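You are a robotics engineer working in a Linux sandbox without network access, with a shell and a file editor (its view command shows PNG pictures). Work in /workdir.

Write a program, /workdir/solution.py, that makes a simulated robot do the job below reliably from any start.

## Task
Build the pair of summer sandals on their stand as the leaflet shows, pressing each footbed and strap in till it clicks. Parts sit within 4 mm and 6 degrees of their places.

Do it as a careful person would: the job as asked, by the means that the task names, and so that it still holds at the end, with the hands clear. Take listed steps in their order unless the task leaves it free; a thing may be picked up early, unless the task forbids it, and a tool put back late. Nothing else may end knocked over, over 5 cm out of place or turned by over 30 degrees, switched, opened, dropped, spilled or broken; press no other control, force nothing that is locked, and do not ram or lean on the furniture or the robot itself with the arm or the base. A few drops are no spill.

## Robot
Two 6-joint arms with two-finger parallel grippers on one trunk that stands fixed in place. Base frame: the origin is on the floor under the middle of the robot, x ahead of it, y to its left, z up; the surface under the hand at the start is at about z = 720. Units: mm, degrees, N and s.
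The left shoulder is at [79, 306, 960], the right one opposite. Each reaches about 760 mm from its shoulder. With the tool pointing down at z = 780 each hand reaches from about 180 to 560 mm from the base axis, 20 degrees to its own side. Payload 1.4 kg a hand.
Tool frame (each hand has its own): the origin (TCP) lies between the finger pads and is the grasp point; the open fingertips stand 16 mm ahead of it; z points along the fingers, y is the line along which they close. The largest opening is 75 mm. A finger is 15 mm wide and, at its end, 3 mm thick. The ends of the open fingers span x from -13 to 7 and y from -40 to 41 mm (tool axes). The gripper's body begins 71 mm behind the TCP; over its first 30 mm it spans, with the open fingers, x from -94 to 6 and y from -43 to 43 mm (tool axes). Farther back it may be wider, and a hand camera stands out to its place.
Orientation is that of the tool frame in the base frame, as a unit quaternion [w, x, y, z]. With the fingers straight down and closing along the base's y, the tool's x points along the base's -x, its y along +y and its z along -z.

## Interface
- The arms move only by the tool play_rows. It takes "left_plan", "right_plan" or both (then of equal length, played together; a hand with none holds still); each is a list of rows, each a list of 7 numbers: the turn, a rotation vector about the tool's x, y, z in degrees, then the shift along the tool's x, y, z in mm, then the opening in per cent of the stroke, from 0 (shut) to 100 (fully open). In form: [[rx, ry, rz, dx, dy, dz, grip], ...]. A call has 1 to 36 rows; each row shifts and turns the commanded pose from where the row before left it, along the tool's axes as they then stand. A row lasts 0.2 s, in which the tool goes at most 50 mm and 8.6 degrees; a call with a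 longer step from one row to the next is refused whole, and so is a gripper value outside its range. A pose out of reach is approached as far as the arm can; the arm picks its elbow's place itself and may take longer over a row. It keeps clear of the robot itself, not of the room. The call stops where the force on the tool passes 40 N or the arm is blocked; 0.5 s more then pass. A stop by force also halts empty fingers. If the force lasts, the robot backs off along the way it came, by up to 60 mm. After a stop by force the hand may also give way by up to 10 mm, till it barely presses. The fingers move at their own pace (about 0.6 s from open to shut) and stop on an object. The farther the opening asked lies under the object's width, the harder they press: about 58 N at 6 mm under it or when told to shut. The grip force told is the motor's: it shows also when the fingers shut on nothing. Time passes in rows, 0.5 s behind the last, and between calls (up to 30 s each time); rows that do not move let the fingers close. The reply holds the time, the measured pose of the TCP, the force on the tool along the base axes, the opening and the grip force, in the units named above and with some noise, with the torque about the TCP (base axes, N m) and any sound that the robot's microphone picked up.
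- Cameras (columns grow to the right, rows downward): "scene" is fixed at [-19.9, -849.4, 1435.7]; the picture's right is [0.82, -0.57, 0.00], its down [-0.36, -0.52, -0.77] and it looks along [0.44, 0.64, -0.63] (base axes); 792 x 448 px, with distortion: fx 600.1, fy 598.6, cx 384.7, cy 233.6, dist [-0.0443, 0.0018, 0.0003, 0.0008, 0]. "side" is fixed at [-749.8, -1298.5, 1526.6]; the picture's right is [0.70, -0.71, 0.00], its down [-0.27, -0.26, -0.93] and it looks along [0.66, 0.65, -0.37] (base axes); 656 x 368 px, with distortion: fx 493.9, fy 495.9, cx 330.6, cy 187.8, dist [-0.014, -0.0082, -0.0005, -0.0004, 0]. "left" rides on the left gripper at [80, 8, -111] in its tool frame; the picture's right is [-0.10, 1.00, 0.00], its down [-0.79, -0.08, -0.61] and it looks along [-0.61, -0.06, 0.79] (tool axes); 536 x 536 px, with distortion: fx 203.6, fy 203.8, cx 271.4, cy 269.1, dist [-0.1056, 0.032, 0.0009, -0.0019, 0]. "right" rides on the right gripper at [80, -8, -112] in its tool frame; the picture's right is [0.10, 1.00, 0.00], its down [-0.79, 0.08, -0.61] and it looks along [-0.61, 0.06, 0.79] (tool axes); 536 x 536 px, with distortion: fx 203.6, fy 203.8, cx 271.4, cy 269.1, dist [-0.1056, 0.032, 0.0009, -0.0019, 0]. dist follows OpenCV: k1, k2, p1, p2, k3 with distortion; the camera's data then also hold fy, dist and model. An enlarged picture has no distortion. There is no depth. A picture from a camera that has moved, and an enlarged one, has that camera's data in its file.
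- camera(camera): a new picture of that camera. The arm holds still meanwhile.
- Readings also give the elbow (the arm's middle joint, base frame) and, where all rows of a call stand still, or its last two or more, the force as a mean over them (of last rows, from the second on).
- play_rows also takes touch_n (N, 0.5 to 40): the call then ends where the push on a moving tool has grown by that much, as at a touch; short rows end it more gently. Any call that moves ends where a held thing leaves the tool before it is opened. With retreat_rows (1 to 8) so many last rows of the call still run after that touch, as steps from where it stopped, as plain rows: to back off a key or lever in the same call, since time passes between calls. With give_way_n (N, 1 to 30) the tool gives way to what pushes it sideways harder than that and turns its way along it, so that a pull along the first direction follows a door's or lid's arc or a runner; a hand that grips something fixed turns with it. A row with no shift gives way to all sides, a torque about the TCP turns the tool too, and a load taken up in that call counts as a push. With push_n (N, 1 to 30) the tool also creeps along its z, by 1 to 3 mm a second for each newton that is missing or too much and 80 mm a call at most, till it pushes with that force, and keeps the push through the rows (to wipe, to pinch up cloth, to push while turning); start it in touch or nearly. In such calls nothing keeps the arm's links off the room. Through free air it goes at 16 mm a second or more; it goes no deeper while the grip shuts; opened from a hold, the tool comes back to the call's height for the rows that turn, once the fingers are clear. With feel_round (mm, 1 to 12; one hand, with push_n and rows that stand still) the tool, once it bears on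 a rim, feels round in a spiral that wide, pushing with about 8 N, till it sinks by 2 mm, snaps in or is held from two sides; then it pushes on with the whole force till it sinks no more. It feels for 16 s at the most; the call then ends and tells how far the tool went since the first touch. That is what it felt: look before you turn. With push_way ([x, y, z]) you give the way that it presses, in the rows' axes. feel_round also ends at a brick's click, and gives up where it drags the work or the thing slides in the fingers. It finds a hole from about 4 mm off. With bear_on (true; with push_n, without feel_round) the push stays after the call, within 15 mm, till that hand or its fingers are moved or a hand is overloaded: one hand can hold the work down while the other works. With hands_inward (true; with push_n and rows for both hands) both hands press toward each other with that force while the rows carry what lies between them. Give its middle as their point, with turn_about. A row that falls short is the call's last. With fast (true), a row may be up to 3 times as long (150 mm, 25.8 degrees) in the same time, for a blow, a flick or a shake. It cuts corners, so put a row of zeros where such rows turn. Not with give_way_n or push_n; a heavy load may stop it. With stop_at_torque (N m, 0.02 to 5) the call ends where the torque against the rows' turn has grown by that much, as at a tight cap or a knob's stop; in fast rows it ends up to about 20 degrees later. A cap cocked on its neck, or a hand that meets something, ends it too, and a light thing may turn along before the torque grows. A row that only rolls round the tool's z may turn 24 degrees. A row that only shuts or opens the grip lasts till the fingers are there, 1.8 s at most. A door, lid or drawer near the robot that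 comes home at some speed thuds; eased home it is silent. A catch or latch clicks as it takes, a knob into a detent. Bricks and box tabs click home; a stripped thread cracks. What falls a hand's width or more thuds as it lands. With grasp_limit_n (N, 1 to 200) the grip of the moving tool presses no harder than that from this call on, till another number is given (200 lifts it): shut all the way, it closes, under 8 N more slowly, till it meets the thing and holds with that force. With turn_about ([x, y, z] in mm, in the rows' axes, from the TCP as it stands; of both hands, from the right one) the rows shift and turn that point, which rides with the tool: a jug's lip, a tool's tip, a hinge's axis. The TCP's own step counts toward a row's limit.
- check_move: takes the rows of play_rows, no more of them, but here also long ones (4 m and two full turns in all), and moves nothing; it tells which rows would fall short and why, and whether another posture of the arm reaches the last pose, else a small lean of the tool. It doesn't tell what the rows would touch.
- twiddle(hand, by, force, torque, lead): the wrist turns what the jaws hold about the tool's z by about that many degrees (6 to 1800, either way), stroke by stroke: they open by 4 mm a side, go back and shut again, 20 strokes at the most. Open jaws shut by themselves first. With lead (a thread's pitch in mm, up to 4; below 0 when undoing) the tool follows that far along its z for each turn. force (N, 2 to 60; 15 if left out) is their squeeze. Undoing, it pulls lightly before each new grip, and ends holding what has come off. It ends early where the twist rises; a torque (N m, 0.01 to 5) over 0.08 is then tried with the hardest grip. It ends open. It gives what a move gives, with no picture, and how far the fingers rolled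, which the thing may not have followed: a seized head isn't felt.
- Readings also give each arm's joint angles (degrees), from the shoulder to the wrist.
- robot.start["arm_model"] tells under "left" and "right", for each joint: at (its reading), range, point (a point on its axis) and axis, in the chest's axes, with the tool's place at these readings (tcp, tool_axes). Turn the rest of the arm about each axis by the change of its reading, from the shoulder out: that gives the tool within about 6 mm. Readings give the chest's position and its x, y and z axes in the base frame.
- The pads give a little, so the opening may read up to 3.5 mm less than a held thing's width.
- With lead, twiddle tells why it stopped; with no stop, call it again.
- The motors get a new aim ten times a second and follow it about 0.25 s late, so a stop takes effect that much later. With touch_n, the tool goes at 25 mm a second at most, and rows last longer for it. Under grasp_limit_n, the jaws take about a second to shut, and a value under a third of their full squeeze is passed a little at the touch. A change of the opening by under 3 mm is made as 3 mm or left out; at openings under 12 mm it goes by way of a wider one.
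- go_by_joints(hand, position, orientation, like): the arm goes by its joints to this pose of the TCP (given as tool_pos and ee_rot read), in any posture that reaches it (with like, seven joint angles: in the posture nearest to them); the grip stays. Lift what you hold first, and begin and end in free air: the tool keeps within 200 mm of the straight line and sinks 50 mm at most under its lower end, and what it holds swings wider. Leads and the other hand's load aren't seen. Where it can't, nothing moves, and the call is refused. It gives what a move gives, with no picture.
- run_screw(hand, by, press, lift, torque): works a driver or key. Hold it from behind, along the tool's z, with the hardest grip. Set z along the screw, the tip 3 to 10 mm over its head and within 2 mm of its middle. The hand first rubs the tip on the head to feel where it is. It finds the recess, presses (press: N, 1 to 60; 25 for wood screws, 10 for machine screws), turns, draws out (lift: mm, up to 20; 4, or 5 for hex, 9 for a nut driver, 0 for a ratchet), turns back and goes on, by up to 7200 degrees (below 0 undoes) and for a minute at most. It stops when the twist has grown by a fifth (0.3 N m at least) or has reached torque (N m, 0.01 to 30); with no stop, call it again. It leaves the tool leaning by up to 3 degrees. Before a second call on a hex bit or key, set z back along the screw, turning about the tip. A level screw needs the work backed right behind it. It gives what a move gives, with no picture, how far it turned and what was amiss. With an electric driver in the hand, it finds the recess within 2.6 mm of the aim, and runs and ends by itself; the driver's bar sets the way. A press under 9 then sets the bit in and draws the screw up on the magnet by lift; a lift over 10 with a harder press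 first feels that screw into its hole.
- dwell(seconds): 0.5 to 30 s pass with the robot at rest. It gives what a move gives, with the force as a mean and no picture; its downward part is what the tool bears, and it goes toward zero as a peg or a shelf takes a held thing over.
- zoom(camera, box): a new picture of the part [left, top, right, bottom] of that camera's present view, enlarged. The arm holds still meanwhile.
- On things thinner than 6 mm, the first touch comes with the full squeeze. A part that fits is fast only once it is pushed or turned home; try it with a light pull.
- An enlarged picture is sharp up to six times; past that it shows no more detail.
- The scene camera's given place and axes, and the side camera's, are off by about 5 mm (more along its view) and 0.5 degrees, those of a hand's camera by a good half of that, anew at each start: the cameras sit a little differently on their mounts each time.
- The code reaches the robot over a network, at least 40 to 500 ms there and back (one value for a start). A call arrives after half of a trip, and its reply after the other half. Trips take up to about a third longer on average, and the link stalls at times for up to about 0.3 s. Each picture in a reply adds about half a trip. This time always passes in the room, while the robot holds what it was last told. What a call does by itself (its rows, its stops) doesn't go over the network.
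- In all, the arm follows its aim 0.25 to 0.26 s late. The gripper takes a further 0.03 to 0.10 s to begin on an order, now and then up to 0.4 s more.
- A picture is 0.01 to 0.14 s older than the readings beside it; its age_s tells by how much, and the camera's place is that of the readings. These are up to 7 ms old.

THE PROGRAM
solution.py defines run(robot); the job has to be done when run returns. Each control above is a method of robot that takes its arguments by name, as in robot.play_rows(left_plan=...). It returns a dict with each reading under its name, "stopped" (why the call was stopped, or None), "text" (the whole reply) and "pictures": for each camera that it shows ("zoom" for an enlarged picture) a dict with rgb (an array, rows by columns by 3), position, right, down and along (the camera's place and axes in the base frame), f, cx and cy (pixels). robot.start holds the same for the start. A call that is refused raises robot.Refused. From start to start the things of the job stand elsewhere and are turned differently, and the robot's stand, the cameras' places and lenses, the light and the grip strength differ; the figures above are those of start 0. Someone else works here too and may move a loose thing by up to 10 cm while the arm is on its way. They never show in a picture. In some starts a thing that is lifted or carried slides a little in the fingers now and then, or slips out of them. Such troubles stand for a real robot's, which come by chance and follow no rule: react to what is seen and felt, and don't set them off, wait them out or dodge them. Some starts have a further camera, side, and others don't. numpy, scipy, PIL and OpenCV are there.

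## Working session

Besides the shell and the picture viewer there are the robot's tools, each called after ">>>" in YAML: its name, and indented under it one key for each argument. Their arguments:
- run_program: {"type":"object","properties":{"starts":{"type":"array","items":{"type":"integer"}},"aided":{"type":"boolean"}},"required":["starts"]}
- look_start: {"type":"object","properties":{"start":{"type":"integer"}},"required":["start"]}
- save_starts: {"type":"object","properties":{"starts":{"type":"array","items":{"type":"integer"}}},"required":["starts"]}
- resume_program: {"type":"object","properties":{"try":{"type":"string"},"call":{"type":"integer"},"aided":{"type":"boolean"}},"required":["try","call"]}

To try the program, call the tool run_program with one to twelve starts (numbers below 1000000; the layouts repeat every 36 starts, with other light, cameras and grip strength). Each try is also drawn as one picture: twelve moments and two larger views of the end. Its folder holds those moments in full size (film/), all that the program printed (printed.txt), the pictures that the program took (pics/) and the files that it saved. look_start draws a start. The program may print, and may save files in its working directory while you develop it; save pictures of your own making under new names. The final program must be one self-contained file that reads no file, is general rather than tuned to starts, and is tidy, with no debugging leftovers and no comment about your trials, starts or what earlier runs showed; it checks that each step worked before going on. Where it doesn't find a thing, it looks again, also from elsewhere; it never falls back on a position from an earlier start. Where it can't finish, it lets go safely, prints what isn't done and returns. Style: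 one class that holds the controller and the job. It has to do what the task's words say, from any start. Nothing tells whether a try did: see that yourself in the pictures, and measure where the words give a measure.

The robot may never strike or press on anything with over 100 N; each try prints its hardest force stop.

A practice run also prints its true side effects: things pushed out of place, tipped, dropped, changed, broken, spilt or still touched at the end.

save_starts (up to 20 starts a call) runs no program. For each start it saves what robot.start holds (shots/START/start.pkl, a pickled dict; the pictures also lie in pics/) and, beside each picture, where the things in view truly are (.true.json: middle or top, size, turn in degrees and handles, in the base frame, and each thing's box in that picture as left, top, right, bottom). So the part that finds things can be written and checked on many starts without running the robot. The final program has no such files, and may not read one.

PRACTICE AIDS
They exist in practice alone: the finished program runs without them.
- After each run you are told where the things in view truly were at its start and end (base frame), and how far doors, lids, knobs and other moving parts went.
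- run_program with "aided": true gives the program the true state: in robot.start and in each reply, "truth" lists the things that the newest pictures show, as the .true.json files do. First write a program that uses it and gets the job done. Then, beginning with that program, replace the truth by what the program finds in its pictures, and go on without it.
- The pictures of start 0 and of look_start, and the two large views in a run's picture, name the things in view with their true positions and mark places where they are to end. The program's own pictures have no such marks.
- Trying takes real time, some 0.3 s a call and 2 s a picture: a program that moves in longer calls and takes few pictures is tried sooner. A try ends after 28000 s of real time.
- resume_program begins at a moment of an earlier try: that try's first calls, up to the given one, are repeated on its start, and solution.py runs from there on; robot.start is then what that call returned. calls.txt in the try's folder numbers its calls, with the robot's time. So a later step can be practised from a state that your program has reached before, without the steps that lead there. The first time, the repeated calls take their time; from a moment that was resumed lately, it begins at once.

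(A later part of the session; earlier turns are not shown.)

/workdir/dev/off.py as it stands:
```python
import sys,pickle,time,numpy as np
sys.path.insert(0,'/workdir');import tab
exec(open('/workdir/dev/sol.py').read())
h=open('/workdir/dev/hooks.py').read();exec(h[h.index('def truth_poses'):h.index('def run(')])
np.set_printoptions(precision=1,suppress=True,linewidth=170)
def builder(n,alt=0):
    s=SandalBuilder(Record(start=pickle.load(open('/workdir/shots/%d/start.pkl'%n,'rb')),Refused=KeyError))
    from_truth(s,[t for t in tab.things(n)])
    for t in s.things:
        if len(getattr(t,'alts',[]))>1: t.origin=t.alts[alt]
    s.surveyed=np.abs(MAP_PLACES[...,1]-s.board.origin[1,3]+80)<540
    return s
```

```bash
cd /workdir && cat src/d_control.py
```

```text
# ----------------------------------------------------------------------------- the controller and the job

STROKE, HOVER, CLEAR = 75, 50, 32  # the widest opening; how far the hand stays off a part before and after
# What is unknown about an arm, and by how much: joint offsets, its base, the camera's mount, sag, and play.
OFFSETS, BASE, MOUNT, SAG, PLAY = slice(0, 6), slice(6, 12), slice(12, 18), slice(18, 22), slice(22, 28)
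PLAY_SPREAD = np.array([0.08, 0.08, 0.08, 0.12, 0.12, 0.15])
ARM_SPREAD = np.r_[[1.8] * 6, 0.8, 1, 0.5, 3, 3, 3, 0.35, 0.35, 0.35, 3, 3, 5, 0.15, 0.15, 0.3, 0.4, PLAY_SPREAD]
LINK_MASSES = ((1.2, (0, 0, 130)), (0.9, (120, 0, 50)), (0.45, (20, 0, -55)), (0.4, (0, 0, -15)), (0.7, (-3, 0, -75)))
WORK_CENTRE = at(450, 0, 740)
PARKED = np.array([-40, 0, 95, 80, 90, 0.0])
# Ways round an obstacle: how much higher, what part nearer to the shoulder, how much farther ahead.
DETOURS = ((0, 0, 0), (40, 0, 0), (80, 0.1, 0), (80, 0, 40), (130, 0.15, 0), (130, 0.3, 0), (150, 0, 50),
           (200, 0.3, 0), (220, 0.5, 0), (260, 0.3, 60))
JOINT_STIFFNESS = np.radians([80, 80, 80, 10, 10, 10])  # N m per degree
JUMP = np.array([5, 5, 5, 7, 7, 7])  # how far a thing may have been nudged, or have slid in the fingers
SLIDE = np.array([1.5, 3, 1.5, 2, 0.5, 2])  # how far a held part tends to give, in the tool's axes
BEARING = 4.5  # N: an upward force that friction alone doesn't explain
SEAT_PLAY = {"platform": (3.5, 4), "footbed": (3.5, 6), "strap": (5, 11.5)}  # beside and above a seat
MOVE_COST = 12


def body_room(frames):
    """How far the wrist, the camera and the gripper stay off the robot's beam and the arms' posts on it."""
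    gaps = []
    for k, centre, radius in ((3, (0, 0, 0), 52), (4, (0, 0, 10), 34), (6, (85, 0, -121), 26),
                              (6, (-44, 0, -150), 37), (6, (-44, 0, -55), 85)):
        x, y, z = np.moveaxis((frames[k] @ np.r_[centre, 1])[..., :3], -1, 0)
        for outside in ([x - 159, abs(y) - 426, abs(z - 825) - 29], [x - 97, abs(abs(y) - 300) - 45, z - 1010]):
            gaps.append(norm(np.maximum(outside, 0), axis=0) - radius)
    return np.min(gaps, 0)


def weight_torques(hand, frames):
    """The torques (N m) that the arm's own weight puts on its second to fifth joints."""
    frames = frames[1:6]
    axes = [T[..., :3, 1] for T in frames[:3]] + [SIDE[hand] * frames[3][..., :3, 0]]
    centres = [(T @ np.r_[centre, 1])[..., :3] for T, (_, centre) in zip(frames, LINK_MASSES)]
    return np.stack([sum((np.cross(centres[k] - frames[j][..., :3, 3], (0, 0, -0.00981 * LINK_MASSES[k][0])) * axis).sum(-1)
                         for k in range(j, 5)) for j, axis in enumerate(axes)], -1)


class SandalBuilder:
    """Keeps a running estimate of the arms' errors and of where all things are, and builds the sandals with it."""

    def __init__(self, robot):
        self.robot, self.rng = robot, np.random.default_rng(1)
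        self.state, self.covariance = np.zeros(0), np.zeros((0, 0))
        self.arms = [self.new_arm(hand) for hand in SIDE]
        self.things, self.clutter, self.surveyed, self.clicks = [], [], None, 0
        self.board = self.new_thing("board", "board", board_shape())
        self.stand = self.new_thing("stand", "stand", stand_shape())
        self.steps = [[], []] + [[] for _ in STRAPS]
        for side, mirror in (("left", -1), ("right", 1)):
            platform = self.new_thing(f"{side} platform", "platform", platform_shape(mirror),
                                      sole_holds(mirror, 0, 7, (-42, -52)))
            footbed = self.new_thing(f"{side} footbed", "footbed", footbed_shape(mirror),
                                     sole_holds(mirror, FOOTBED_INSET, 4, (-28, -42)))
            seats = [(platform, self.stand, at(mirror * SANDAL_OFFSET, 0, STAND_TOP)), (footbed, platform, at(z=RECESS_FLOOR))]
            seats += [(self.new_thing(f"{colour} strap", "strap", strap_shape(strap), strap_holds(strap), strap), platform,
                       at(mirror * strap.x, strap.y, SOCKET_FLOOR + TANG)) for colour, strap in STRAPS.items()]
            for tasks, (part, parent, T) in zip(self.steps, seats):
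                tasks.append(Record(name=part.name, parent=parent, T=T, side=side, clicks=0, done=False))

    def new_arm(self, hand):
        lens = self.robot.start["pictures"][hand]
        arm = Record(hand=hand, lens=lens, slot=self.allot(ARM_SPREAD), q=None, grip=100.0, load=None, held=None)
        self.read(arm, self.robot.start)
        camera = at(*lens["position"])
        camera[:3, :3] = Rotation.from_matrix(np.c_[lens["right"], lens["down"], lens["along"]]).as_matrix()
        arm.mount, arm.command, arm.lead = inv(arm.reading) @ camera, arm.reading, np.eye(4)
        return arm

    def new_thing(self, name, kind, shape, holds=(), strap=None):
        self.things.append(Record(name=name, kind=kind, shape=shape, holds=holds, strap=strap, origin=None, holder=None,
                                  slot=self.allot(np.ones(6)), sure=False, near=WORK_CENTRE[:2, 3], seat=None, presses=0, sights=[]))
        thing = self.things[-1]
        thing.material = strap.material if strap else {"stand": WOOD, "platform": CORK, "footbed": TAN, "board": FELT}[kind]
        thing.attitudes = [resting(shape, turned(x=tilt)) for tilt in ((90, 0) if strap else (0,))]
        thing.floors = (FELT_Z,) if kind == "stand" else (TABLE_Z + 2, FELT_Z, FELT_Z, FELT_Z + STAND_TOP)
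        thing.wobble = np.array({"strap": (5, 5, 5, 3.5, 3.5, 1.5), "stand": (2, 2, 3, 4, 4, 8)}.get(kind, (1, 1, 3, 3.5, 3.5, 3)))
        return thing

    # ------------------------------------------------------------------------- the estimate

    def allot(self, spread):
        """Adds unknowns to the estimate and tells their place in it."""
        slot = slice(len(self.state), len(self.state) + len(spread))
        self.state, self.covariance = np.pad(self.state, (0, len(spread))), np.pad(self.covariance, (0, len(spread)))
        self.covariance[slot, slot] = np.diag(np.square(spread))
        return slot

    def assume(self, thing, T, spread, holder=None):
        """Starts a thing's estimate afresh at T, in the room, a hand or another thing, with a spread along its axes."""
        thing.origin, thing.holder = T, holder
        self.state[thing.slot] = self.covariance[thing.slot] = self.covariance[:, thing.slot] = 0
        self.doubt(thing, spread)

    def forget(self, thing):
        thing.near = self.where(thing)[:2, 3]
        thing.origin, thing.holder, thing.sure = None, None, False

    def doubt(self, thing, spread):
        axes = np.kron(np.eye(2), thing.origin[:3, :3])
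        self.covariance[thing.slot, thing.slot] += axes.T @ np.diag(np.square(spread)) @ axes

    def tool(self, arm, state=None):
        """Where the tool truly is."""
        errors = (self.state if state is None else state)[..., arm.slot]
        q = arm.q + errors[..., OFFSETS] + errors[..., PLAY]
        q[..., 1:5] += errors[..., SAG] * weight_torques(arm.hand, links(arm.hand, arm.q))
        return WORK_CENTRE @ step(errors[..., BASE]) @ inv(WORK_CENTRE) @ links(arm.hand, q)[-1]

    def camera(self, arm, state=None):
        errors = (self.state if state is None else state)[..., arm.slot]
        return self.tool(arm, state) @ arm.mount @ step(errors[..., MOUNT])

    def where(self, thing, state=None):
        T = thing.origin @ step((self.state if state is None else state)[..., thing.slot])
        if thing.holder is None:
            return T
        return (self.tool if hasattr(thing.holder, "hand") else self.where)(thing.holder, state) @ T

    def known(self, thing):
        return thing.origin is not None and (not hasattr(thing.holder, "shape") or self.known(thing.holder))

    def assembly(self, thing):
        """A thing's shape with all that rides on it."""
        riders = [other for other in self.things if other.holder is thing]
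        return join([thing.shape] + [placed(self.assembly(rider), rider.origin @ step(self.state[rider.slot]))
                                     for rider in riders])

    def solve(self, arm, T):
        """The joint readings at which the tool truly is at T, and the room left to the arm's limits."""
        errors = self.state[arm.slot]
        q, room = joints(arm.hand, WORK_CENTRE @ inv(step(errors[BASE])) @ inv(WORK_CENTRE) @ T)
        q -= errors[OFFSETS] + errors[PLAY]
        frames = links(arm.hand, q)
        q[..., 1:5] -= errors[SAG] * weight_torques(arm.hand, frames)
        return q, np.min([room, (q - JOINT_LOW).min(-1), (JOINT_HIGH - q).min(-1), body_room(frames) / 3], 0)

    def linearise(self, predict, state):
        """A predicted pose, and how it changes with each unknown."""
        poses = predict(state + 1e-3 * np.eye(len(state) + 1, len(state), -1))
        return poses[0], numbers(inv(poses[0]) @ poses[1:]).T / 1e-3

    def spread_of(self, predict):
        slopes = self.linearise(predict, self.state)[1]
        return slopes @ self.covariance @ slopes.T

    def absorb(self, predict, result):
        """Takes a fitted pose into the estimate: an iterated Kalman step."""
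        state = self.state
        for _ in range(3):
            Z, slopes = self.linearise(predict, state)
            spread = slopes @ self.covariance @ slopes.T
            spread += np.diag(np.r_[[0.08] * 3, [0.15] * 3] ** 2 + 0.002 * np.diag(spread))
            gain = self.covariance @ slopes.T @ inv(np.eye(6) + result.information @ spread)
            miss = numbers(inv(Z) @ result.Z) + slopes @ (state - self.state)
            state = self.state + gain @ (result.information @ miss + result.pull)
        covariance = self.covariance - gain @ result.information @ slopes @ self.covariance
        self.state, self.covariance = state, (covariance + covariance.T) / 2

    def limbs(self, arm):
        """The shape of an arm as it stands."""
        centres, radii = limb_balls(arm.hand, joints(arm.hand, self.tool(arm))[0], arm.mount[:3, 3])
        return join([placed(gripper_shape(arm.opening), self.tool(arm))]
                    + [block(x, y, [(z - r, r, r), (z + r, r, r)], GREY) for (x, y, z), r in zip(centres, 0.85 * radii)])

    def scene(self, without=(), arms=(), keep_out=False):
        """The table, the known things and these arms as one shape; with keep_out, also where no hand may go."""
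        shapes = [block(450, 0, [(TABLE_Z - 40, 420, 1000), (TABLE_Z, 420, 1000)], TABLE)] + self.clutter
        shapes += [placed(thing.shape, self.where(thing)) for thing in self.things
                   if self.known(thing) and not any(thing is other for other in without)]
        shapes += [self.limbs(arm) for arm in arms]
        if keep_out and self.board.origin is None:
            shapes.append(block(750, 0, [(TABLE_Z, 220, 500), (TABLE_Z + 280, 140, 500)], OTHER))
        elif keep_out:
            leaflet = loft([[(x, y + lean, z) for x, y in ((-300, 185), (300, 185), (300, 400), (-300, 400))]
                            for z, lean in ((-9, 0), (270, 80))], OTHER)
            shapes.append(placed(leaflet, self.where(self.board)))
        return join(shapes)

    def other(self, arm):
        return self.arms[arm is self.arms[0]]

    # ------------------------------------------------------------------------- moving

    def heard(self, reply):
        self.clicks += "snap" in str(reply.get("heard"))
        return reply

    def read(self, arm, reply):
        w, x, y, z = reply[f"{arm.hand}_ee_rot"]
        arm.reading = pose(Rotation.from_quat([x, y, z, w]).as_rotvec(degrees=True), reply[f"{arm.hand}_tool_pos"])
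        arm.opening, before, arm.q = reply[f"{arm.hand}_opening"], arm.q, joints(arm.hand, arm.reading)[0]
        arm.force = np.array(reply[f"{arm.hand}_ft_force"])
        if before is not None:
            kept = np.exp(-norm(arm.q - before) / 40)
            play = np.arange(len(self.state))[arm.slot][PLAY]
            self.state[play] *= kept
            self.covariance[play] *= kept
            self.covariance[:, play] *= kept
            self.covariance[play, play] += (1 - kept ** 2) * PLAY_SPREAD ** 2

    def play(self, arm, poses, **options):
        """Leads the command through these poses, in the frame of the readings. Tells why it stopped, if it did."""
        path = [arm.command]
        for T in poses:
            angle, distance = apart(path[-1], T)
            count = int(max(angle / 8, distance / 45)) + 1
            path += list(between(path[-1], T, np.arange(1, count + 1) / count))
        path = np.array(path)
        rows = np.c_[numbers(inv(path[:-1]) @ path[1:]), np.full(len(path) - 1, arm.grip)]
        for first in range(0, len(rows), 36):
            reply = self.robot.play_rows(**{f"{arm.hand}_plan": rows[first:first + 36].tolist()}, **options)
            self.read(arm, self.heard(reply))
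            arm.command, short = path[min(first + 36, len(rows))], "out of reach" in reply["text"]
            if reply["stopped"]:
                line = np.concatenate([between(A, B, np.linspace(0, 1, 60)) for A, B in zip(path, path[1:])])
                angles, distances = apart(line, arm.reading @ arm.lead)
                arm.command = line[np.argmin(distances + angles)]
            if arm.load is not None and arm.opening < 0.5 * arm.held.width:
                part, arm.load = arm.load, None
                self.forget(part)
                raise RuntimeError(f"the {part.name} slipped out of the fingers")
            if short and apart(arm.command, arm.reading @ arm.lead)[1] > 7:
                arm.command = arm.reading @ arm.lead
                raise RuntimeError(f"the {arm.hand} arm fell short")
            if reply["stopped"]:
                return reply["stopped"]
        return None

    def aim(self, arm, T):
        """The reading at which the tool truly is at T."""
        q, room = self.solve(arm, T)
        if np.min(room) < 0:
            raise RuntimeError(f"a pose is out of the {arm.hand} arm's reach")
        return links(arm.hand, q)[-1]

    def slide(self, arm, T, pace=8, **options):
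        """Goes straight to T, by pace mm a row."""
        start, end = arm.command @ inv(arm.lead), self.aim(arm, T)
        angle, distance = apart(start, end)
        count = int(max(distance, 3 * angle) / pace) + 1
        return self.play(arm, between(start, end, np.arange(1, count + 1) / count) @ arm.lead, **options)

    def withdraw(self, arm, shift, pace=8):
        """Moves the tool by shift, and toward its shoulder as far as its reach requires."""
        T = at(*shift) @ self.tool(arm)
        inward = unit(np.r_[(60, 300 * SIDE[arm.hand]) - T[:2, 3], 0])
        goals = at(*np.outer(inward, np.linspace(0, 1.5, 16) * norm(shift))) @ T
        room = self.solve(arm, goals)[1]
        goal = goals[np.argmax(np.minimum(room, 3))]
        self.slide(arm, goal, pace)
        self.settle(arm, goal, 5)

    def settle(self, arm, T, tolerance=1.1, tries=4):
        """Works off what the joints' friction leaves between the tool and T, unless it bears on something."""
        for attempt in range(tries + 1):
            miss = numbers(inv(arm.reading) @ self.aim(arm, T))
            if arm.force[2] > BEARING:
                return
            if norm(miss) < tolerance or attempt == tries:
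                break
            if norm(miss) > 25 or self.play(arm, [arm.command @ step(0.7 * miss)]):
                raise RuntimeError(f"the {arm.hand} arm is held up")
        arm.lead = inv(arm.reading) @ arm.command

    def relax(self, arm):
        """Stops leaning on whatever the hand touches."""
        if apart(arm.command, arm.reading @ arm.lead)[1] > 2:
            self.play(arm, [arm.reading @ arm.lead])

    def set_opening(self, arm, opening):
        arm.grip = float(np.clip(100 * opening / STROKE, 0, 100))
        self.play(arm, [arm.command])

    def room_for(self, arm, T, opening, scene, load=None, enough=12.0):
        """How far the arm, and a load given in the tool's frame, stay off a scene at a tool pose."""
        points, radii = gripper_balls(round(opening))
        if load is not None:
            points, radii = np.concatenate([points, load]), np.r_[radii, np.zeros(len(load))]
        limbs, sizes = limb_balls(arm.hand, joints(arm.hand, T)[0], arm.mount[:3, 3])
        return min(clearance(scene, limbs, sizes, enough), clearance(scene, apply(T, points), radii, enough))

    def route(self, arm, T, opening=0):
        """Joint readings that lead to T round whatever is in the way; None if there is no free way."""
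        start, load = self.tool(arm), None
        if arm.load is not None:
            load = apply(inv(start) @ self.where(arm.load), arm.load.shape.points[::3])
        scene = self.scene([arm.load], [self.other(arm)], keep_out=True)

        def room(tool):
            return self.room_for(arm, tool, max(arm.opening, opening), scene, load, 16)
        ends, end_rooms = joints(arm.hand, np.array([start, T]))[0], np.array([room(start), room(T)])
        shoulder = np.array([60, 300 * SIDE[arm.hand]])
        for rise, inward, ahead in DETOURS:
            raised = np.array([start, T])
            raised[:, :2, 3] += inward * (shoulder - raised[:, :2, 3]) + (ahead, 0)
            raised[:, 2, 3] = np.maximum(raised[:, 2, 3], raised[:, 2, 3].min() + rise)
            corners = np.array([ends[0], *np.clip(joints(arm.hand, raised)[0], JOINT_LOW + 6, JOINT_HIGH - 6), ends[1]])
            lengths = np.r_[0, np.cumsum(norm(np.diff(corners, axis=0) * (1.5, 1.5, 1, 0.8, 0.8, 0.6), axis=1) + 1e-6)]
            gone = lengths[-1] * (1 - np.cos(np.linspace(0, np.pi, int(lengths[-1] / 3.5) + 4))) / 2
            route = np.stack([np.interp(gone, lengths, column) for column in corners.T], 1)
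            readings = route + np.linspace(arm.q - ends[0], self.solve(arm, T)[0] - ends[1], len(route))
            needs = np.minimum((end_rooms - 2.5 + 0.5 * np.c_[gone, lengths[-1] - gone]).min(1), 14)
            body = body_room(links(arm.hand, readings))
            if body.min() > min(body[0] - 1, body[-1] - 1, 8) and all(
                    room(tool) >= need for tool, need in zip(links(arm.hand, route)[-1], needs)):
                return readings[1:]
        return None

    def travel(self, arm, T, opening=None):
        """Goes by the joints to T."""
        readings = self.route(arm, T, opening or 0)
        if readings is None:
            raise RuntimeError(f"no free way for the {arm.hand} arm")
        if opening is not None:
            arm.grip = 100 * opening / STROKE
        arm.command, arm.lead = arm.reading, np.eye(4)
        stopped = self.play(arm, links(arm.hand, readings)[-1])
        if stopped or apart(self.tool(arm), T)[1] > 25:
            raise RuntimeError(f"the {arm.hand} arm didn't get there: {stopped}")

    def park(self, arm):
        if arm.load is None and np.abs(arm.q - PARKED).max() > 10:
            self.travel(arm, links(arm.hand, PARKED)[-1])
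```

```bash
cd /workdir && cat src/e_seeing.py src/f_plan.py
```

```text
    # ------------------------------------------------------------------------- seeing

    def enlarged(self, arm, box):
        return self.heard(self.robot.zoom(camera=arm.hand, box=[int(v) for v in box]))["pictures"]["zoom"]

    def zoom(self, arm, points, margin):
        """An enlarged picture of points, given in the camera's frame; None if they are out of its view."""
        lens, size = arm.lens, np.array(arm.lens["rgb"].shape[1::-1])
        points = points[points[:, 2] > 0.45 * norm(points, axis=1)]
        if len(points) < 2:
            return None
        uv = cv2.projectPoints(points, np.zeros(3), np.zeros(3), lens_matrix(lens), np.array(lens["dist"], float))[0][:, 0]
        border = margin * lens["f"] / np.median(points[:, 2])
        low, high = np.maximum(uv.min(0) - border, 0.08 * size), np.minimum(uv.max(0) + border, size * (0.92, 0.7))
        if (high - low).min() < 8:
            return None
        return picture(self.enlarged(arm, (*low, *high)))

    def look(self, arm, thing):
        """Finds a thing's pose in a picture from where the arm stands, and takes it in if it fits well."""
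        def predict(state):
            return inv(self.camera(arm, state)) @ self.where(thing, state)
        guess, spread = predict(self.state), 2.5 * self.spread_of(predict) + np.diag([0.3] * 3 + [0.5] * 3) ** 2
        pic = self.zoom(arm, apply(guess, thing.shape.points), 10 + 1.5 * np.sqrt(np.diag(spread)[3:].max()))
        if pic is None:
            return False
        around = join([self.scene([thing], [self.other(arm)]), placed(gripper_shape(arm.opening), self.tool(arm))])
        around = placed(around, inv(self.camera(arm)))
        result = fit(pic, thing.shape, guess, spread, around, self.rng)
        if result.count and result.quality < 0.7 and thing is not self.board:
            moved = fit(pic, thing.shape, guess, spread + np.diag(JUMP ** 2), around, self.rng)
            if moved.quality > max(result.quality + 0.15, 0.52) and moved.count > max(0.8 * result.count, 25):
                self.doubt(thing, JUMP)
                result = moved
        if result.quality < GOOD_FIT[thing.kind]:
            return False
        self.absorb(predict, result)
        return True

    def look_at_fingers(self, arm):
        """Finds how the camera sits on the hand."""
        def predict(state):
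            return inv(arm.mount @ step(state[..., arm.slot][..., MOUNT]))
        shape, guess = gripper_shape(arm.opening, 1.5), predict(self.state)
        pic = self.zoom(arm, apply(guess, shape.points), 10)
        result = fit(pic, shape, guess, 1.5 * self.spread_of(predict) + 0.01 * np.eye(6), NOTHING, self.rng)
        if result.quality >= GOOD_FIT["fingers"]:
            self.absorb(predict, result)
        return result.quality >= GOOD_FIT["fingers"]

    def viewpoints(self, arm, target, distances, steepness=0.35, ahead=10, haste=0.7, count=2500):
        """Free tool poses in reach whose camera has the target in view; with haste the near ones tend to come first."""
        azimuth, height = self.rng.uniform(0, 2 * np.pi, count), self.rng.uniform(steepness, 1, count)
        sight = -np.c_[np.sqrt(1 - height ** 2)[:, None] * np.c_[np.cos(azimuth), np.sin(azimuth)], height]
        aside = unit(np.cross(sight, self.rng.normal(size=(count, 3))))
        tools = np.tile(np.eye(4), (count, 1, 1))
        tools[:, :3, :3] = np.stack([np.cross(aside, sight), aside, sight], -1)
        tools = tools @ turned(self.rng.uniform(-15, 15, count), ahead + self.rng.uniform(-5, 5, count))
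        tools[:, :3, 3] = target - sight * self.rng.uniform(*distances, (count, 1)) - tools[:, :3, :3] @ arm.mount[:3, 3]
        q, room = self.solve(arm, tools)
        efforts = norm((q - arm.q) * (1, 1, 1, 0.7, 0.7, 0.5), axis=1)
        usable = np.nonzero((room > 10) & (np.abs(q[:, 4] - 90) < 55) & (tools[:, 0, 3] > 200))[0]
        scene, other = self.scene(keep_out=True), self.limbs(self.other(arm))
        if not all(self.known(thing) for thing in self.things):
            scene = join([scene, block(450, 0, [(TABLE_Z, 300, 700), (TABLE_Z + 105, 300, 700)], OTHER)])
        for k in usable[np.argsort((efforts ** haste * self.rng.uniform(0.3, 1, count))[usable])][:150]:
            if all(self.room_for(arm, tools[k], STROKE, shape, enough=gap) >= gap for shape, gap in ((scene, 35), (other, 65))):
                yield tools[k], haste * efforts[k]

    def inspect(self, arm, thing, distances=(200, 320), choices=10, haste=1):
        """Goes to where a look at the thing promises to tell most, and looks."""
        def predict(state):
            return self.where(thing, state)
        T, spread = predict(self.state), self.spread_of(predict)
        around = self.scene([thing], [self.other(arm)])
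        rated = []
        for tool, effort in self.viewpoints(arm, apply(T, thing.shape.points).mean(0), distances, haste=haste):
            camera = tool @ arm.mount
            Z, hiding = inv(camera) @ T, join([around, placed(gripper_shape(STROKE), tool)])
            edges = visible_edges(WIDE, thing.shape, Z, placed(hiding, inv(camera)))
            normals = crossways(apply(Z, edges.points), edges.tangents @ Z[:3, :3].T)
            moves = (pixels(WIDE, apply(Z @ step(1e-3 * np.eye(7, 6, -1)), edges.points)) * normals).sum(-1)
            slopes = (moves[1:] - moves[0]) / 1e-3
            left = np.trace(inv(inv(spread + np.eye(6)) + (slopes * edges.weights) @ slopes.T / 10))
            sight = unit(camera[:3, 3] - T[:3, 3])
            stale = sum(max(0, sight @ other - 0.8) * 10 for other in thing.sights[-4:])
            rated.append((np.log(left) + effort / 150 + stale, tool, sight))
            if len(rated) == choices:
                break
        for _, tool, sight in sorted(rated, key=lambda entry: entry[0]):
            if self.route(arm, tool, STROKE) is not None:
                thing.sights.append(sight)
                self.travel(arm, tool, STROKE)
                return self.look(arm, thing)
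        return False

    def free_arm(self, y):
        """The empty hand that is nearer to a place; the other one makes way."""
        arm = max((arm for arm in self.arms if arm.load is None), key=lambda arm: SIDE[arm.hand] * y)
        self.park(self.other(arm))
        return arm

    def confirm(self, thing):
        """Checks and refines a thing's pose by looks from two sides."""
        arm, looks = self.free_arm(self.where(thing)[1, 3]), []
        while max(looks.count(True), looks.count(False)) < 2:
            looks.append(self.inspect(arm, thing, (240, 350)))
        corners = apply(self.where(thing), thing.shape.points)
        thing.sure = looks[-1] and (thing is self.stand or abs(clearance(self.scene([thing]), corners)) < 8)
        if not thing.sure:
            self.forget(thing)
        elif self.known(self.board):
            self.look(arm, self.board)

    # ------------------------------------------------------------------------- searching

    def overview(self, arm, spot):
        """Goes over a spot and takes a view of the table from straight above, one pixel to the millimetre."""
        for tool, _ in self.viewpoints(arm, np.r_[spot, FELT_Z], (380, 450), 0.87, 15):
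            if tool[2, 3] > FELT_Z + 190 and abs(tool[1, 1]) > 0.85 and self.route(arm, tool, STROKE) is not None:
                break
        else:
            return None
        self.travel(arm, tool, STROKE)
        camera = self.camera(arm)
        above = at(*camera[:3, 3]) @ turned(z=-90) @ turned(x=180)
        mosaic = {"rgb": np.zeros(MAP_SIZE + (3,), np.uint8), "f": camera[2, 3] - FELT_Z,
                  "cx": MAP_CORNER[1] - camera[1, 3], "cy": MAP_CORNER[0] - camera[0, 3]}
        for left in (0.08, 0.36, 0.64):
            for top in (0.04, 0.32):
                tile = self.enlarged(arm, np.array([left, top, left + 0.29, top + 0.29]) * len(arm.lens["rgb"]))
                warp = lens_matrix(mosaic) @ (inv(above) @ camera)[:3, :3] @ inv(lens_matrix(tile))
                cv2.warpPerspective(cv2.GaussianBlur(tile["rgb"], (0, 0), 0.8), warp, MAP_SIZE[::-1], mosaic["rgb"],
                                    borderMode=cv2.BORDER_TRANSPARENT)
        view = Record(**vars(picture(mosaic)), camera=above, arm=arm)
        view.seen &= ~covered(view, placed(gripper_shape(arm.opening), self.tool(arm)).corners[1:], 21)
        view.cloth = patches(view, RED, 19, 41)
        return view

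    def overviews(self, near, spread):
        """Views from above, each of the place where a thing that hasn't been seen yet most likely is."""
        odds = bump(near, spread) * (np.abs(MAP_PLACES - (440, 0)) < (250, 660)).all(2)
        for _ in range(20):
            spot = MAP_PLACES[np.unravel_index(cv2.blur(odds, (351, 251)).argmax(), MAP_SIZE)]
            odds *= 1 - 0.6 * bump(spot, 130)
            view = self.overview(self.free_arm(spot[1]), np.clip(spot, (300, -520), (530, 520)))
            if view is not None:
                odds[view.seen] *= 0.15
                yield view

    def recognise(self, view, thing, anyhow):
        """Looks for a lost thing in a view from above; with anyhow, also tilted and on top of others."""
        region, attitudes, floors = ~view.cloth, thing.attitudes, thing.floors
        if self.known(self.board):
            x, y = np.moveaxis((MAP_PLACES - self.where(self.board)[:2, 3]) @ self.where(self.board)[:2, :2], 2, 0)
            region &= (y > -205) & (y < np.where(np.abs(x) < 300, 190, 320))
        twins = [other for other in self.things if self.known(other) and (
            other.material == thing.material or not anyhow and (thing.kind, other.kind) == ("footbed", "platform"))]
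        for twin in twins:
            region &= ~covered(view, placed(twin.shape, self.where(twin)).corners, 15)
        if anyhow and thing is not self.stand:
            turns = Rotation.random(10, self.rng).as_rotvec(degrees=True) if thing.strap else self.rng.normal(0, 8, (3, 3))
            attitudes, floors = attitudes + [resting(thing.shape, T) for T in pose(turns)], floors + (FELT_Z + 40,)
        whole = Record(**{**vars(thing), "shape": self.assembly(thing)})
        around, least, best = placed(self.scene(), inv(view.camera)), SURE_FIT[thing.kind], None
        for T in proposals(view, whole, attitudes, floors, region, self.rng):
            axes = np.kron(np.eye(2), T[:3, :3])
            spread = axes.T @ np.diag(thing.wobble * (1.2, 1.2, 0.7, 0.8, 0.8, 2)) ** 2 @ axes
            result = fit(view, whole.shape, inv(view.camera) @ T, spread, around, self.rng)
            T, shown = view.camera @ result.Z, lookup(view.seen, pixels(view, apply(result.Z, thing.shape.points))).mean()
            quality = result.quality * min(1, result.count / 60) ** 0.3
            if quality > least and shown > 0.75 and all(apart(T, self.where(twin))[1] > 25 for twin in twins):
                least, best = quality, T
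        if best is not None and thing is self.stand:
            sight = best[:3, 3] - view.camera[:3, 3]
            place = view.camera[:3, 3] + sight * (FELT_Z - view.camera[2, 3]) / sight[2]
            self.assume(thing, at(*place) @ turned(z=np.degrees(np.arctan2(*best[1::-1, 0]))), (0.1, 0.1, 5, 25, 25, 0.2))
            self.look(view.arm, thing)
        elif best is not None:
            self.assume(thing, best, np.r_[thing.wobble[:3] * (1, 1, 0.7), [9 if anyhow else 6] * 3])
        return best is not None

    def find(self, things, views, patience):
        """Goes through views from above till these things are found; after so many views, in odd poses too."""
        for count, view in enumerate(views):
            for thing in [thing for thing in things if not thing.sure and self.recognise(view, thing, count >= patience)]:
                self.confirm(thing)
            if all(thing.sure for thing in things):
                return
        raise RuntimeError("can't find the " + ", ".join(thing.name for thing in things if not thing.sure))

    def locate(self, thing):
        """Makes sure of a thing that is in doubt: near its last place first, then farther round it."""
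        if self.known(thing):
            self.doubt(thing, 0.5 * JUMP * ((0, 0, 1, 1, 1, 0) if thing is self.stand else 1))
            self.confirm(thing)
        if not thing.sure:
            self.find([thing], self.overviews(thing.near, 90), 1)

    def survey(self):
        """Finds the stand, learns the arms' errors on it, then finds the board, the clutter and the parts."""
        for arm in self.arms:
            if not any(self.look_at_fingers(arm) for _ in range(4)):
                raise RuntimeError(f"the {arm.hand} camera doesn't see its fingers")
        self.locate(self.stand)
        for arm in self.arms:
            self.park(self.other(arm))
            looks = (self.inspect(arm, self.stand, (300, 420), 4, 0.2) for _ in range(10))
            if len(list(islice(filter(None, looks), 4))) < 4:
                raise RuntimeError(f"the {arm.hand} camera doesn't see the stand")
        search = self.overviews(self.where(self.stand)[:2, 3], (190, 600))
        views = list(islice(search, 5))
        votes = sum(view.seen * (patches(view, FELT, 5, 15) - 0.25) for view in views)
        self.assume(self.board, felt_pose(votes), (0.1, 0.1, 1.5, 7, 7, 0.3))
        self.board.sure = True
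        cloth = sum(view.seen * (view.cloth - 0.5) for view in views) > 0
        count, labels, sizes, _ = cv2.connectedComponentsWithStats(cloth.astype(np.uint8))
        self.clutter = [heap_shape(MAP_PLACES[labels == k]) for k in range(1, count) if sizes[k, 4] > 5000]
        self.surveyed = np.any([view.seen for view in views], 0)
        kinds = ("platform",), ("footbed", "strap")
        for wanted, all_views in zip(kinds, tee(chain(views, search))):
            self.find([thing for thing in self.things if thing.kind in wanted], all_views, 8)

    # ------------------------------------------------------------------------- planning

    def ways_in(self, part, seat):
        """Poses in which a part may be let go in its seat, each with the rise to come down from."""
        T = self.where(seat.parent) @ seat.T
        if part.kind == "platform":
            return [Record(T=T, rise=14, height=0, cost=0, seat=seat)]
        if part.kind == "footbed":
            return [Record(T=T @ at(z=3.5), rise=6, height=2, cost=0, seat=seat)]
        return [Record(T=T @ at(z=height - TANG) @ turned(x=tilt) @ turned(z=yaw) @ at(z=TANG),
                       rise=SOCKET_TOP - SOCKET_FLOOR + 4 - height, height=height, cost=height / 4 + abs(tilt) / 3, seat=seat)
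                for height, lean in ((2, 0), (6, 0), (9, 0), (9, 4), (10, 8)) for tilt in {lean, -lean} for yaw in (0, 180)]

    def rest_places(self, part, scene):
        """Poses in which a part would lie flat and free on the felt, the table or the stand."""
        heights, tops = np.full(MAP_SIZE, 2000, np.float32), scene.corners[..., 2].max(1)
        for k in np.argsort(tops):
            outline = cv2.convexHull((MAP_CORNER - scene.corners[k, :, :2])[:, ::-1].astype(np.int32))
            cv2.fillConvexPoly(heights, outline, tops[k] if scene.materials[k] in (FELT, TABLE, WOOD, PRINT) else 2000)
        heights[~self.surveyed] = 2000
        rng = np.random.default_rng(0)
        x, y, yaws = rng.uniform((-600, -150, 0), (600, 150, 360), (80000, 3)).T
        poses = self.where(self.board) @ at(x, y) @ turned(z=yaws) @ part.attitudes[0]
        outline = part.shape.points[rng.permutation(len(part.shape.points))[:80]]
        bearing = outline * (1 if part.kind == "strap" else 0.75)
        floors = lookup(heights, (MAP_CORNER - poses[:, :2, 3])[:, ::-1])
        highest, lowest = cv2.dilate(heights, disc(17)), cv2.erode(heights, disc(5))
        free = np.nonzero((floors < 1000) & (np.abs(poses[:, 1, 3]) < 600))[0]
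        for rim, foot in zip(outline, bearing):
            u, v = ((MAP_CORNER - poses[free, :2] @ np.r_[point, 1])[:, ::-1] for point in (rim, foot))
            free = free[(lookup(highest, u) < floors[free] + 2) & (lookup(lowest, v) > floors[free] - 2)]
        cells = np.round(np.c_[x / 30, y / 30, yaws / 10][free])
        free = rng.permutation(free[np.unique(cells, axis=0, return_index=True)[1]])[:400]
        lifts = floors - self.where(self.board)[2, 3]
        return [Record(T=at(z=lifts[k]) @ poses[k], rise=10, cost=2 * (abs(lifts[k]) > 3), seat=None) for k in free]

    def reach_costs(self, arm, part, places, holds, least=3):
        """For each place of a part and each hold, how awkward it is for the arm there and a little above."""
        tools = places[:, None] @ np.array([held.T for held in holds])
        body = np.array([(x, y, -71, 1) for x in (-94, 6) for y in (-43, 43)])
        floors = apply(places, part.shape.centres)[..., 2].min(1) - 25
        usable = ((tools[:, :, 2] @ body.T).min(2) > floors[:, None]) & (joints(arm.hand, tools)[1] > -3)
        room = np.zeros(usable.shape)
        room[usable] = np.minimum(self.solve(arm, tools[usable])[1], self.solve(arm, at(z=35) @ tools[usable])[1])
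        return np.where(room > least, 25 / np.maximum(room, 1), np.inf)

    def is_free(self, arm, tools, opening, scene, margin):
        return (self.solve(arm, tools)[1].min() > 2 + margin
                and all(self.room_for(arm, T, opening, scene, enough=3) > margin for T in tools))

    def can_take(self, arm, part, T, held, scene, margin=1.2):
        """Whether the open hand gets to a part at T with this hold."""
        tools = T @ at(*np.outer(held.away, (0, 12, 25, HOVER))) @ held.T
        return (self.is_free(arm, tools, held.opening, scene, margin)
                and self.is_free(arm, tools[:3], held.opening, placed(part.shape, T), margin - 0.2))

    def can_leave(self, arm, T, held, scene, margin=1.0, wider=0):
        """Whether the hand can bring a part down to T, open, draw back and rise."""
        away = way_out(T, held)
        shifts = np.array([(0, 0, 35), (0, 0, 15), (0, 0, 0), 15 * away, CLEAR * away, CLEAR * away + (0, 0, 30)])
        return self.is_free(arm, at(*shifts.T) @ T @ held.T, held.opening + wider, scene, margin)

    def hold_in(self, arm):
        """The arm's hold on its load as it has turned out."""
        return Record(**{**vars(arm.held), "T": inv(self.where(arm.load)) @ self.tool(arm)})

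    def plan(self, part, seat):
        """The first move of the cheapest way to bring a part into a seat; with no seat, to any free place."""
        scene = self.scene([part], keep_out=True)
        goals = self.ways_in(part, seat) if seat else self.rest_places(part, scene)
        move = self.cheapest_way(part, [], goals, scene)
        if seat and (move is None or move.cost > 2 * MOVE_COST + 6):
            move = self.cheapest_way(part, self.rest_places(part, scene), goals, scene)
        return move

    def cheapest_way(self, part, rests, goals, scene):
        """Searches ways of up to three moves by reach alone, and strikes out what collides till a way holds."""
        places = [Record(T=self.where(part), cost=np.inf)] + rests + goals
        poses, is_goal = np.array([place.T for place in places]), np.arange(len(places)) > len(rests)
        grips = [(arm, held) for arm in self.arms for held in part.holds]
        reach = [self.reach_costs(arm, part, poses, part.holds) for arm in self.arms]
        holder = next((arm for arm in self.arms if arm.load is part), None)
        if holder:
            grips.append((holder, self.hold_in(holder)))
            reach.append(self.reach_costs(holder, part, poses, [grips[-1][1]], 1))
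        takes = np.hstack(reach) + [held.cost for _, held in grips]
        puts = np.hstack(reach) + [[place.cost] for place in places]
        if holder:
            takes[0], takes[:, -1], takes[0, -1] = np.inf, np.inf, 0

        @lru_cache(None)
        def works(taking, place, grip):
            arm, held = grips[grip]
            if holder and grip == len(grips) - 1:
                return taking or self.can_leave(arm, poses[place], held, scene, -1)
            return self.can_take(arm, part, poses[place], held, scene) if taking else self.can_leave(arm, poses[place], held, scene)

        while True:
            to_go, layers = np.where(is_goal, 0, np.inf), []
            for _ in range(3 if rests else 1):
                after = puts + to_go[:, None]
                total = takes + after.min(0) + MOVE_COST
                to_go = np.where(is_goal, 0, total.min(1))
                layers.append((total.argmin(1), after.argmin(0)))
            if np.isinf(to_go[0]):
                return None
            place, checks = 0, []
            for grip_at, place_for in reversed(layers):
                if not is_goal[place]:
                    checks += [(True, place, grip_at[place]), (False, place_for[grip_at[place]], grip_at[place])]
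                    place = place_for[grip_at[place]]
            failed = [check for check in checks if not works(*check)]
            for taking, place, grip in failed:
                (takes if taking else puts)[place, grip] = np.inf
            if not failed:
                arm, held = grips[checks[0][2]]
                return Record(cost=to_go[0], arm=arm, held=held, goal=places[checks[1][1]])

    def choose(self, seats):
        """Shares the loose parts out among the open seats of a step, and gives the pair to begin with."""
        parts = [part for part in self.things if part.seat is None and any(part.name == seat.name for seat in seats)]
        costs = np.full((len(parts), len(seats)), 1e6)
        for (i, part), (j, seat) in product(enumerate(parts), enumerate(seats)):
            if part.name == seat.name:
                move = self.plan(part, seat) if len(seats) > 1 else None
                costs[i, j] = move.cost if move else 1e3
        pairs = min((list(enumerate(order)) for order in permutations(range(len(seats)))),
                    key=lambda pairs: sum(costs[pair] for pair in pairs))
        # The awkward part goes first, while there is most room, unless it can't be had yet.
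        i, j = max(pairs, key=lambda pair: costs[pair] % 1e3)
        return parts[i], seats[j]
```

```bash
cd /workdir && cat dev/hooks.py dev/p2.py dev/exp.py dev/lg.py; cat dev/build.sh
```

```text
# ---- dev hooks
import pickle,time,sys,os,gzip,traceback
np.set_printoptions(precision=1,suppress=True,linewidth=170)
LOG=[];CALLS=[0];TRUTH=[[]];PICS=[0];ROWS=[];TIME=[0]
class Spy:
    def __init__(s,r): s.r=r;s.start=r.start;s.Refused=r.Refused
    def __getattr__(s,n):
        f=getattr(s.r,n)
        def g(**k):
            r=f(**k);CALLS[0]+=1;TIME[0]=r.get('t',TIME[0])
            if r.get('pictures'):
                PICS[0]+=1
                if 'truth' in r: TRUTH[0]=r['truth']
            if n=='play_rows':
                h=[h for h in SIDE if h+'_plan' in k][0]
                ROWS.append(dict(call=CALLS[0],hand=h,rows=np.array(k[h+'_plan']),opt={a:b for a,b in k.items() if 'plan' not in a},stopped=r['stopped'],heard=r.get('heard'),**{a[len(h)+1:]:b for a,b in r.items() if a.startswith(h)}))
            if 'out of reach' in r['text']: print('   [%d] SHORT'%CALLS[0],[l[l.find('(')+1:][:90] for l in r['text'].split('\n') if 'out of reach' in l])
            if r.get('heard') or r['stopped']: print('   [%d]'%CALLS[0],'HEARD %s'%r['heard'] if r.get('heard') else '',(r['stopped'] or '')[:70],[r.get(h+'_ft_force') for h in SIDE if h+'_plan' in k])
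            return r
        return g
_picture=picture
def picture(d):
    p=_picture(d);p.data=d;p.call=CALLS[0];p.n=PICS[0]
    if d['rgb'].shape[:2]==MAP_SIZE: cv2.imwrite('ov%d.jpg'%CALLS[0],d['rgb'][...,::-1],[1,95]);p.n=-CALLS[0]
    return p
_fit=fit;CUR=['',{}]
def fit(pic,shape,guess,cov,around,rng):
    r=_fit(pic,shape,guess,cov,around,rng)
    print('   [%d] fit %s q=%.2f n=%d d='%(pic.call,CUR[0],r.quality,r.count),numbers(inv(guess)@r.Z))
    e=visible_edges(pic,shape,r.Z,around)
    LOG.append(dict(call=pic.call,n=pic.n,name=CUR[0],guess=guess,cov=cov,Z=r.Z,q=r.quality,count=r.count,uv=pixels(pic,apply(r.Z,e.points)).astype(np.float32),signed=e.signed,
       cam={k:pic.data[k] for k in('f','cx','cy')},truth=TRUTH[0],**CUR[1]))
    return r
def wrap(name,before=None,after=None):
    f=getattr(SandalBuilder,name)
    def g(s,*a,**k):
        if before: before(s,*a)
        r=f(s,*a,**k)
        if after: after(s,r,*a)
        return r
    setattr(SandalBuilder,name,g)
def snapshot(s,arm,t):
    return dict(C=s.camera(arm),hand=arm.hand,index=[i for i,x in enumerate(s.things) if x is t],poses=[s.where(x) if s.known(x) else None for x in s.things],arms=[(a.q.copy(),a.opening,s.tool(a),a.mount) for a in s.arms],held=t is not None and hasattr(t.holder,'hand'))
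def _l(s,arm,t,*a): CUR[0]=arm.hand[0]+':'+t.name;CUR[1]=snapshot(s,arm,t)
def _f(s,arm): CUR[0]=arm.hand[0]+':fingers';CUR[1]=snapshot(s,arm,None)
def _r(s,view,t,*a): CUR[0]='ov:'+t.name;CUR[1]=snapshot(s,view.arm,t);CUR[1]['C']=view.camera
def truth_name(t):
    w=t['name'].split();return w[-1] if w[-1] in('stand','board') else w[0]+' '+w[-1]
def truth_miss(s,th):
    c=[t for t in TRUTH[0] if truth_name(t)==th.name]
    if not c or not s.known(th): return ''
    P=th.shape.corners.reshape(-1,3);m=apply(s.where(th),(P.min(0)+P.max(0))/2)
    t=min(c,key=lambda t:norm(t['centre']-m));return 'off truth %s'%(m-t['centre'])
def _la(s,r,arm,t,*a):
    if r and t.kind!='board': print('        ',truth_miss(s,t))
wrap('look',_l,_la);wrap('look_at_fingers',_f);wrap('recognise',_r,lambda s,r,v,t,*a:r and print('  FOUND',t.name,s.where(t)[:3,3],truth_miss(s,t)))
def say(*a): print('[%d t=%d]'%(CALLS[0],TIME[0]),*a)
wrap('overview',lambda s,arm,spot:say('OVERVIEW',arm.hand,spot))
wrap('confirm',lambda s,t:say('CONFIRM',t.name),lambda s,r,t:print('   sure',t.sure))
wrap('locate',lambda s,t:say('LOCATE',t.name))
wrap('back_off',lambda s:say('BACK OFF'))
wrap('take',lambda s,arm,p,h:say('TAKE',arm.hand,p.name,'at',s.where(p)[:3,3],'w',round(h.width,1),'toolz',np.round((s.where(p)@h.T)[:3,2]*10),'cost',round(h.cost,1),'q',s.solve(arm,s.where(p)@h.T)[0].round()))
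wrap('put',lambda s,arm,g:say('PUT',arm.hand,arm.load.name,g.seat.side if g.seat else 'REST %s'%g.T[:3,3],'opening',arm.opening,'toolz',np.round((g.T@s.hold_in(arm).T)[:3,2]*10),'cost',round(g.cost,1),'q',s.solve(arm,g.T@s.hold_in(arm).T)[0].round()))
wrap('press',lambda s,p,*a:say('PRESS',p.name,np.array(a)),lambda s,r,*a:print('   clicked',r))
wrap('is_in',None,lambda s,r,p,seat,*a:(lambda T:norm(T[:3,3])<30 and print('   is_in',r,numbers(T@turned(z=180*(T[0,0]<0)))))(inv(s.where(seat.parent)@seat.T)@s.where(p)))
SC=[0]
wrap('settle',lambda *a:SC.__setitem__(0,CALLS[0]),lambda s,r,arm,T,*a:CALLS[0]>SC[0] and print('   settle %.1f%s after %d'%(norm(numbers(inv(s.tool(arm))@T)),'B%d'%arm.force[2] if arm.force[2]>BEARING else '',CALLS[0]-SC[0])))
def _cp(s,*a):
    os.makedirs('cp',exist_ok=True);say('CHECKPOINT')
    with gzip.open('cp/%d.pkl'%CALLS[0],'wb',1) as f: pickle.dump({k:v for k,v in vars(s).items() if k!='robot'},f)
wrap('choose',_cp);wrap('advance',lambda s,*a:(setattr(s,'task',a),_cp(s)))
_print=print
OUT=[None]
def print(*a,**k):
    _print(*a,**k)
    if OUT[0] and a and isinstance(a[0],str) and (' sandal: ' in a[0] or a[0].startswith(('Stopping','Not done','Both'))): _print('[%d]'%CALLS[0],*a,file=OUT[0])
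def run(robot):
    t0=time.process_time();OUT[0]=sys.stdout;sys.stdout=open('log.txt','w',buffering=1)
    if RESUME:
        s=SandalBuilder.__new__(SandalBuilder);vars(s).update(pickle.load(gzip.open(RESUME)));s.robot=Spy(robot);s.survey=lambda:None;CALLS[0]=int(RESUME.split('/')[-1][:-4])
    else: s=SandalBuilder(Spy(robot))
    try: experiment(s,robot)
    except Exception: traceback.print_exc(file=sys.stdout);_print(traceback.format_exc()[-400:],file=OUT[0])
    print('calls',CALLS[0],'cpu',round(time.process_time()-t0))
    for a in s.arms: print(a.hand,s.state[a.slot])
    pickle.dump(LOG,open('fits.pkl','wb'));pickle.dump(ROWS,open('rows.pkl','wb'));sys.stdout=OUT[0]
from off import *
import tab
def shorts(s,n):
    t=[t for t in tab.things(n) if 'shorts' in t['name']]
    if not t: return
    c=np.array(t[0]['centre'][:2]);g=np.mgrid[-115:116:4,-115:116:4].reshape(2,-1).T
    s.clutter=[heap_shape(c+(-5,0)+g[((np.abs(g)/(122,108))**2.6).sum(1)<1])]
if __name__=='__main__':
 for n in map(int,sys.argv[1:]):
  s=builder(n);shorts(s,n);out=[];t0=time.time()
  for seats in s.steps:
    while (op:=[o for o in seats if not o.done]):
        if any(p.origin is None for p in s.things if p.name==op[0].name): out.append('?');break
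        p,o=s.choose(op);tag=p.name[0]+p.kind[0]+':'
        for k in range(4):
            m=s.plan(p,o)
            if m is None: tag+='NONE';break
            tag+='%s%.0f'%(m.arm.hand[0],m.cost-MOVE_COST)
            if m.goal.seat: break
            tag+='>(%d,%d,%d)'%tuple(m.goal.T[:3,3]);p.origin=m.goal.T
        p.origin=s.where(o.parent)@o.T;p.seat=o;o.done=True;out.append(tag)
  print(n,' '.join(out),'%.0fs'%(time.time()-t0),flush=True)
RESUME=None
def experiment(s,robot): s.build()
"""lg.py RUN [from [to]] [-a]: compact log"""
import sys,glob,re
a=[x for x in sys.argv[1:] if x[0]!='-'];full='-a' in sys.argv
d=sorted(glob.glob('/workdir/runs/%s*'%a[0].replace('s','_start')),key=len)[0];lo=int(a[1]) if len(a)>1 else 0;hi=int(a[2]) if len(a)>2 else 1e9
call=0;line=''
def flush():
    global line
    if line: print(line)
    line=''
for l in open(d+'/log.txt'):
    l=re.sub(r'\[ +','[',re.sub(r' +',' ',l.strip()));m=re.match(r'\[(\d+)',l)
    if m: call=int(m[1])
    if not lo<=call<=hi or 'CHECKP' in l: continue
    f=re.match(r'\[(\d+)\] fit (\S+):(.*) q=(\S+) n=(\d+) d= (.*)',l)
    if f:
        if full: flush();line='  '+l
        elif f[2]!='ov':
            v=[float(x) for x in f[6].strip('[]').split()];dd=sum(x*x for x in v)**.5
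            n=''.join(w[0] for w in f[3].split()) if ' ' in f[3] else f[3][:2].upper()
            line+=' %s:%s%s/%s%s'%(f[2],n,f[4][1:],f[5],'!%d'%dd if dd>3 else '')
    elif l.startswith('off truth'):
        if full: line+=' T'+l[10:]
    elif l.startswith('settle'):
        w=l.split();line+=' s%s(%s)'%(w[1],w[3])
    elif l.startswith(('sure','clicked','is_in')) or 'HEARD' in l: line+=' '+l.replace('is_in ','in:')
    elif 'touched' in l or 'grown' in l: line+=' <touch>'
    elif l: flush();line=l
flush()
cd /workdir; cat src/[a-z]_*.py > dev/sol.py; cat dev/sol.py dev/hooks.py dev/exp.py > solution.py
```

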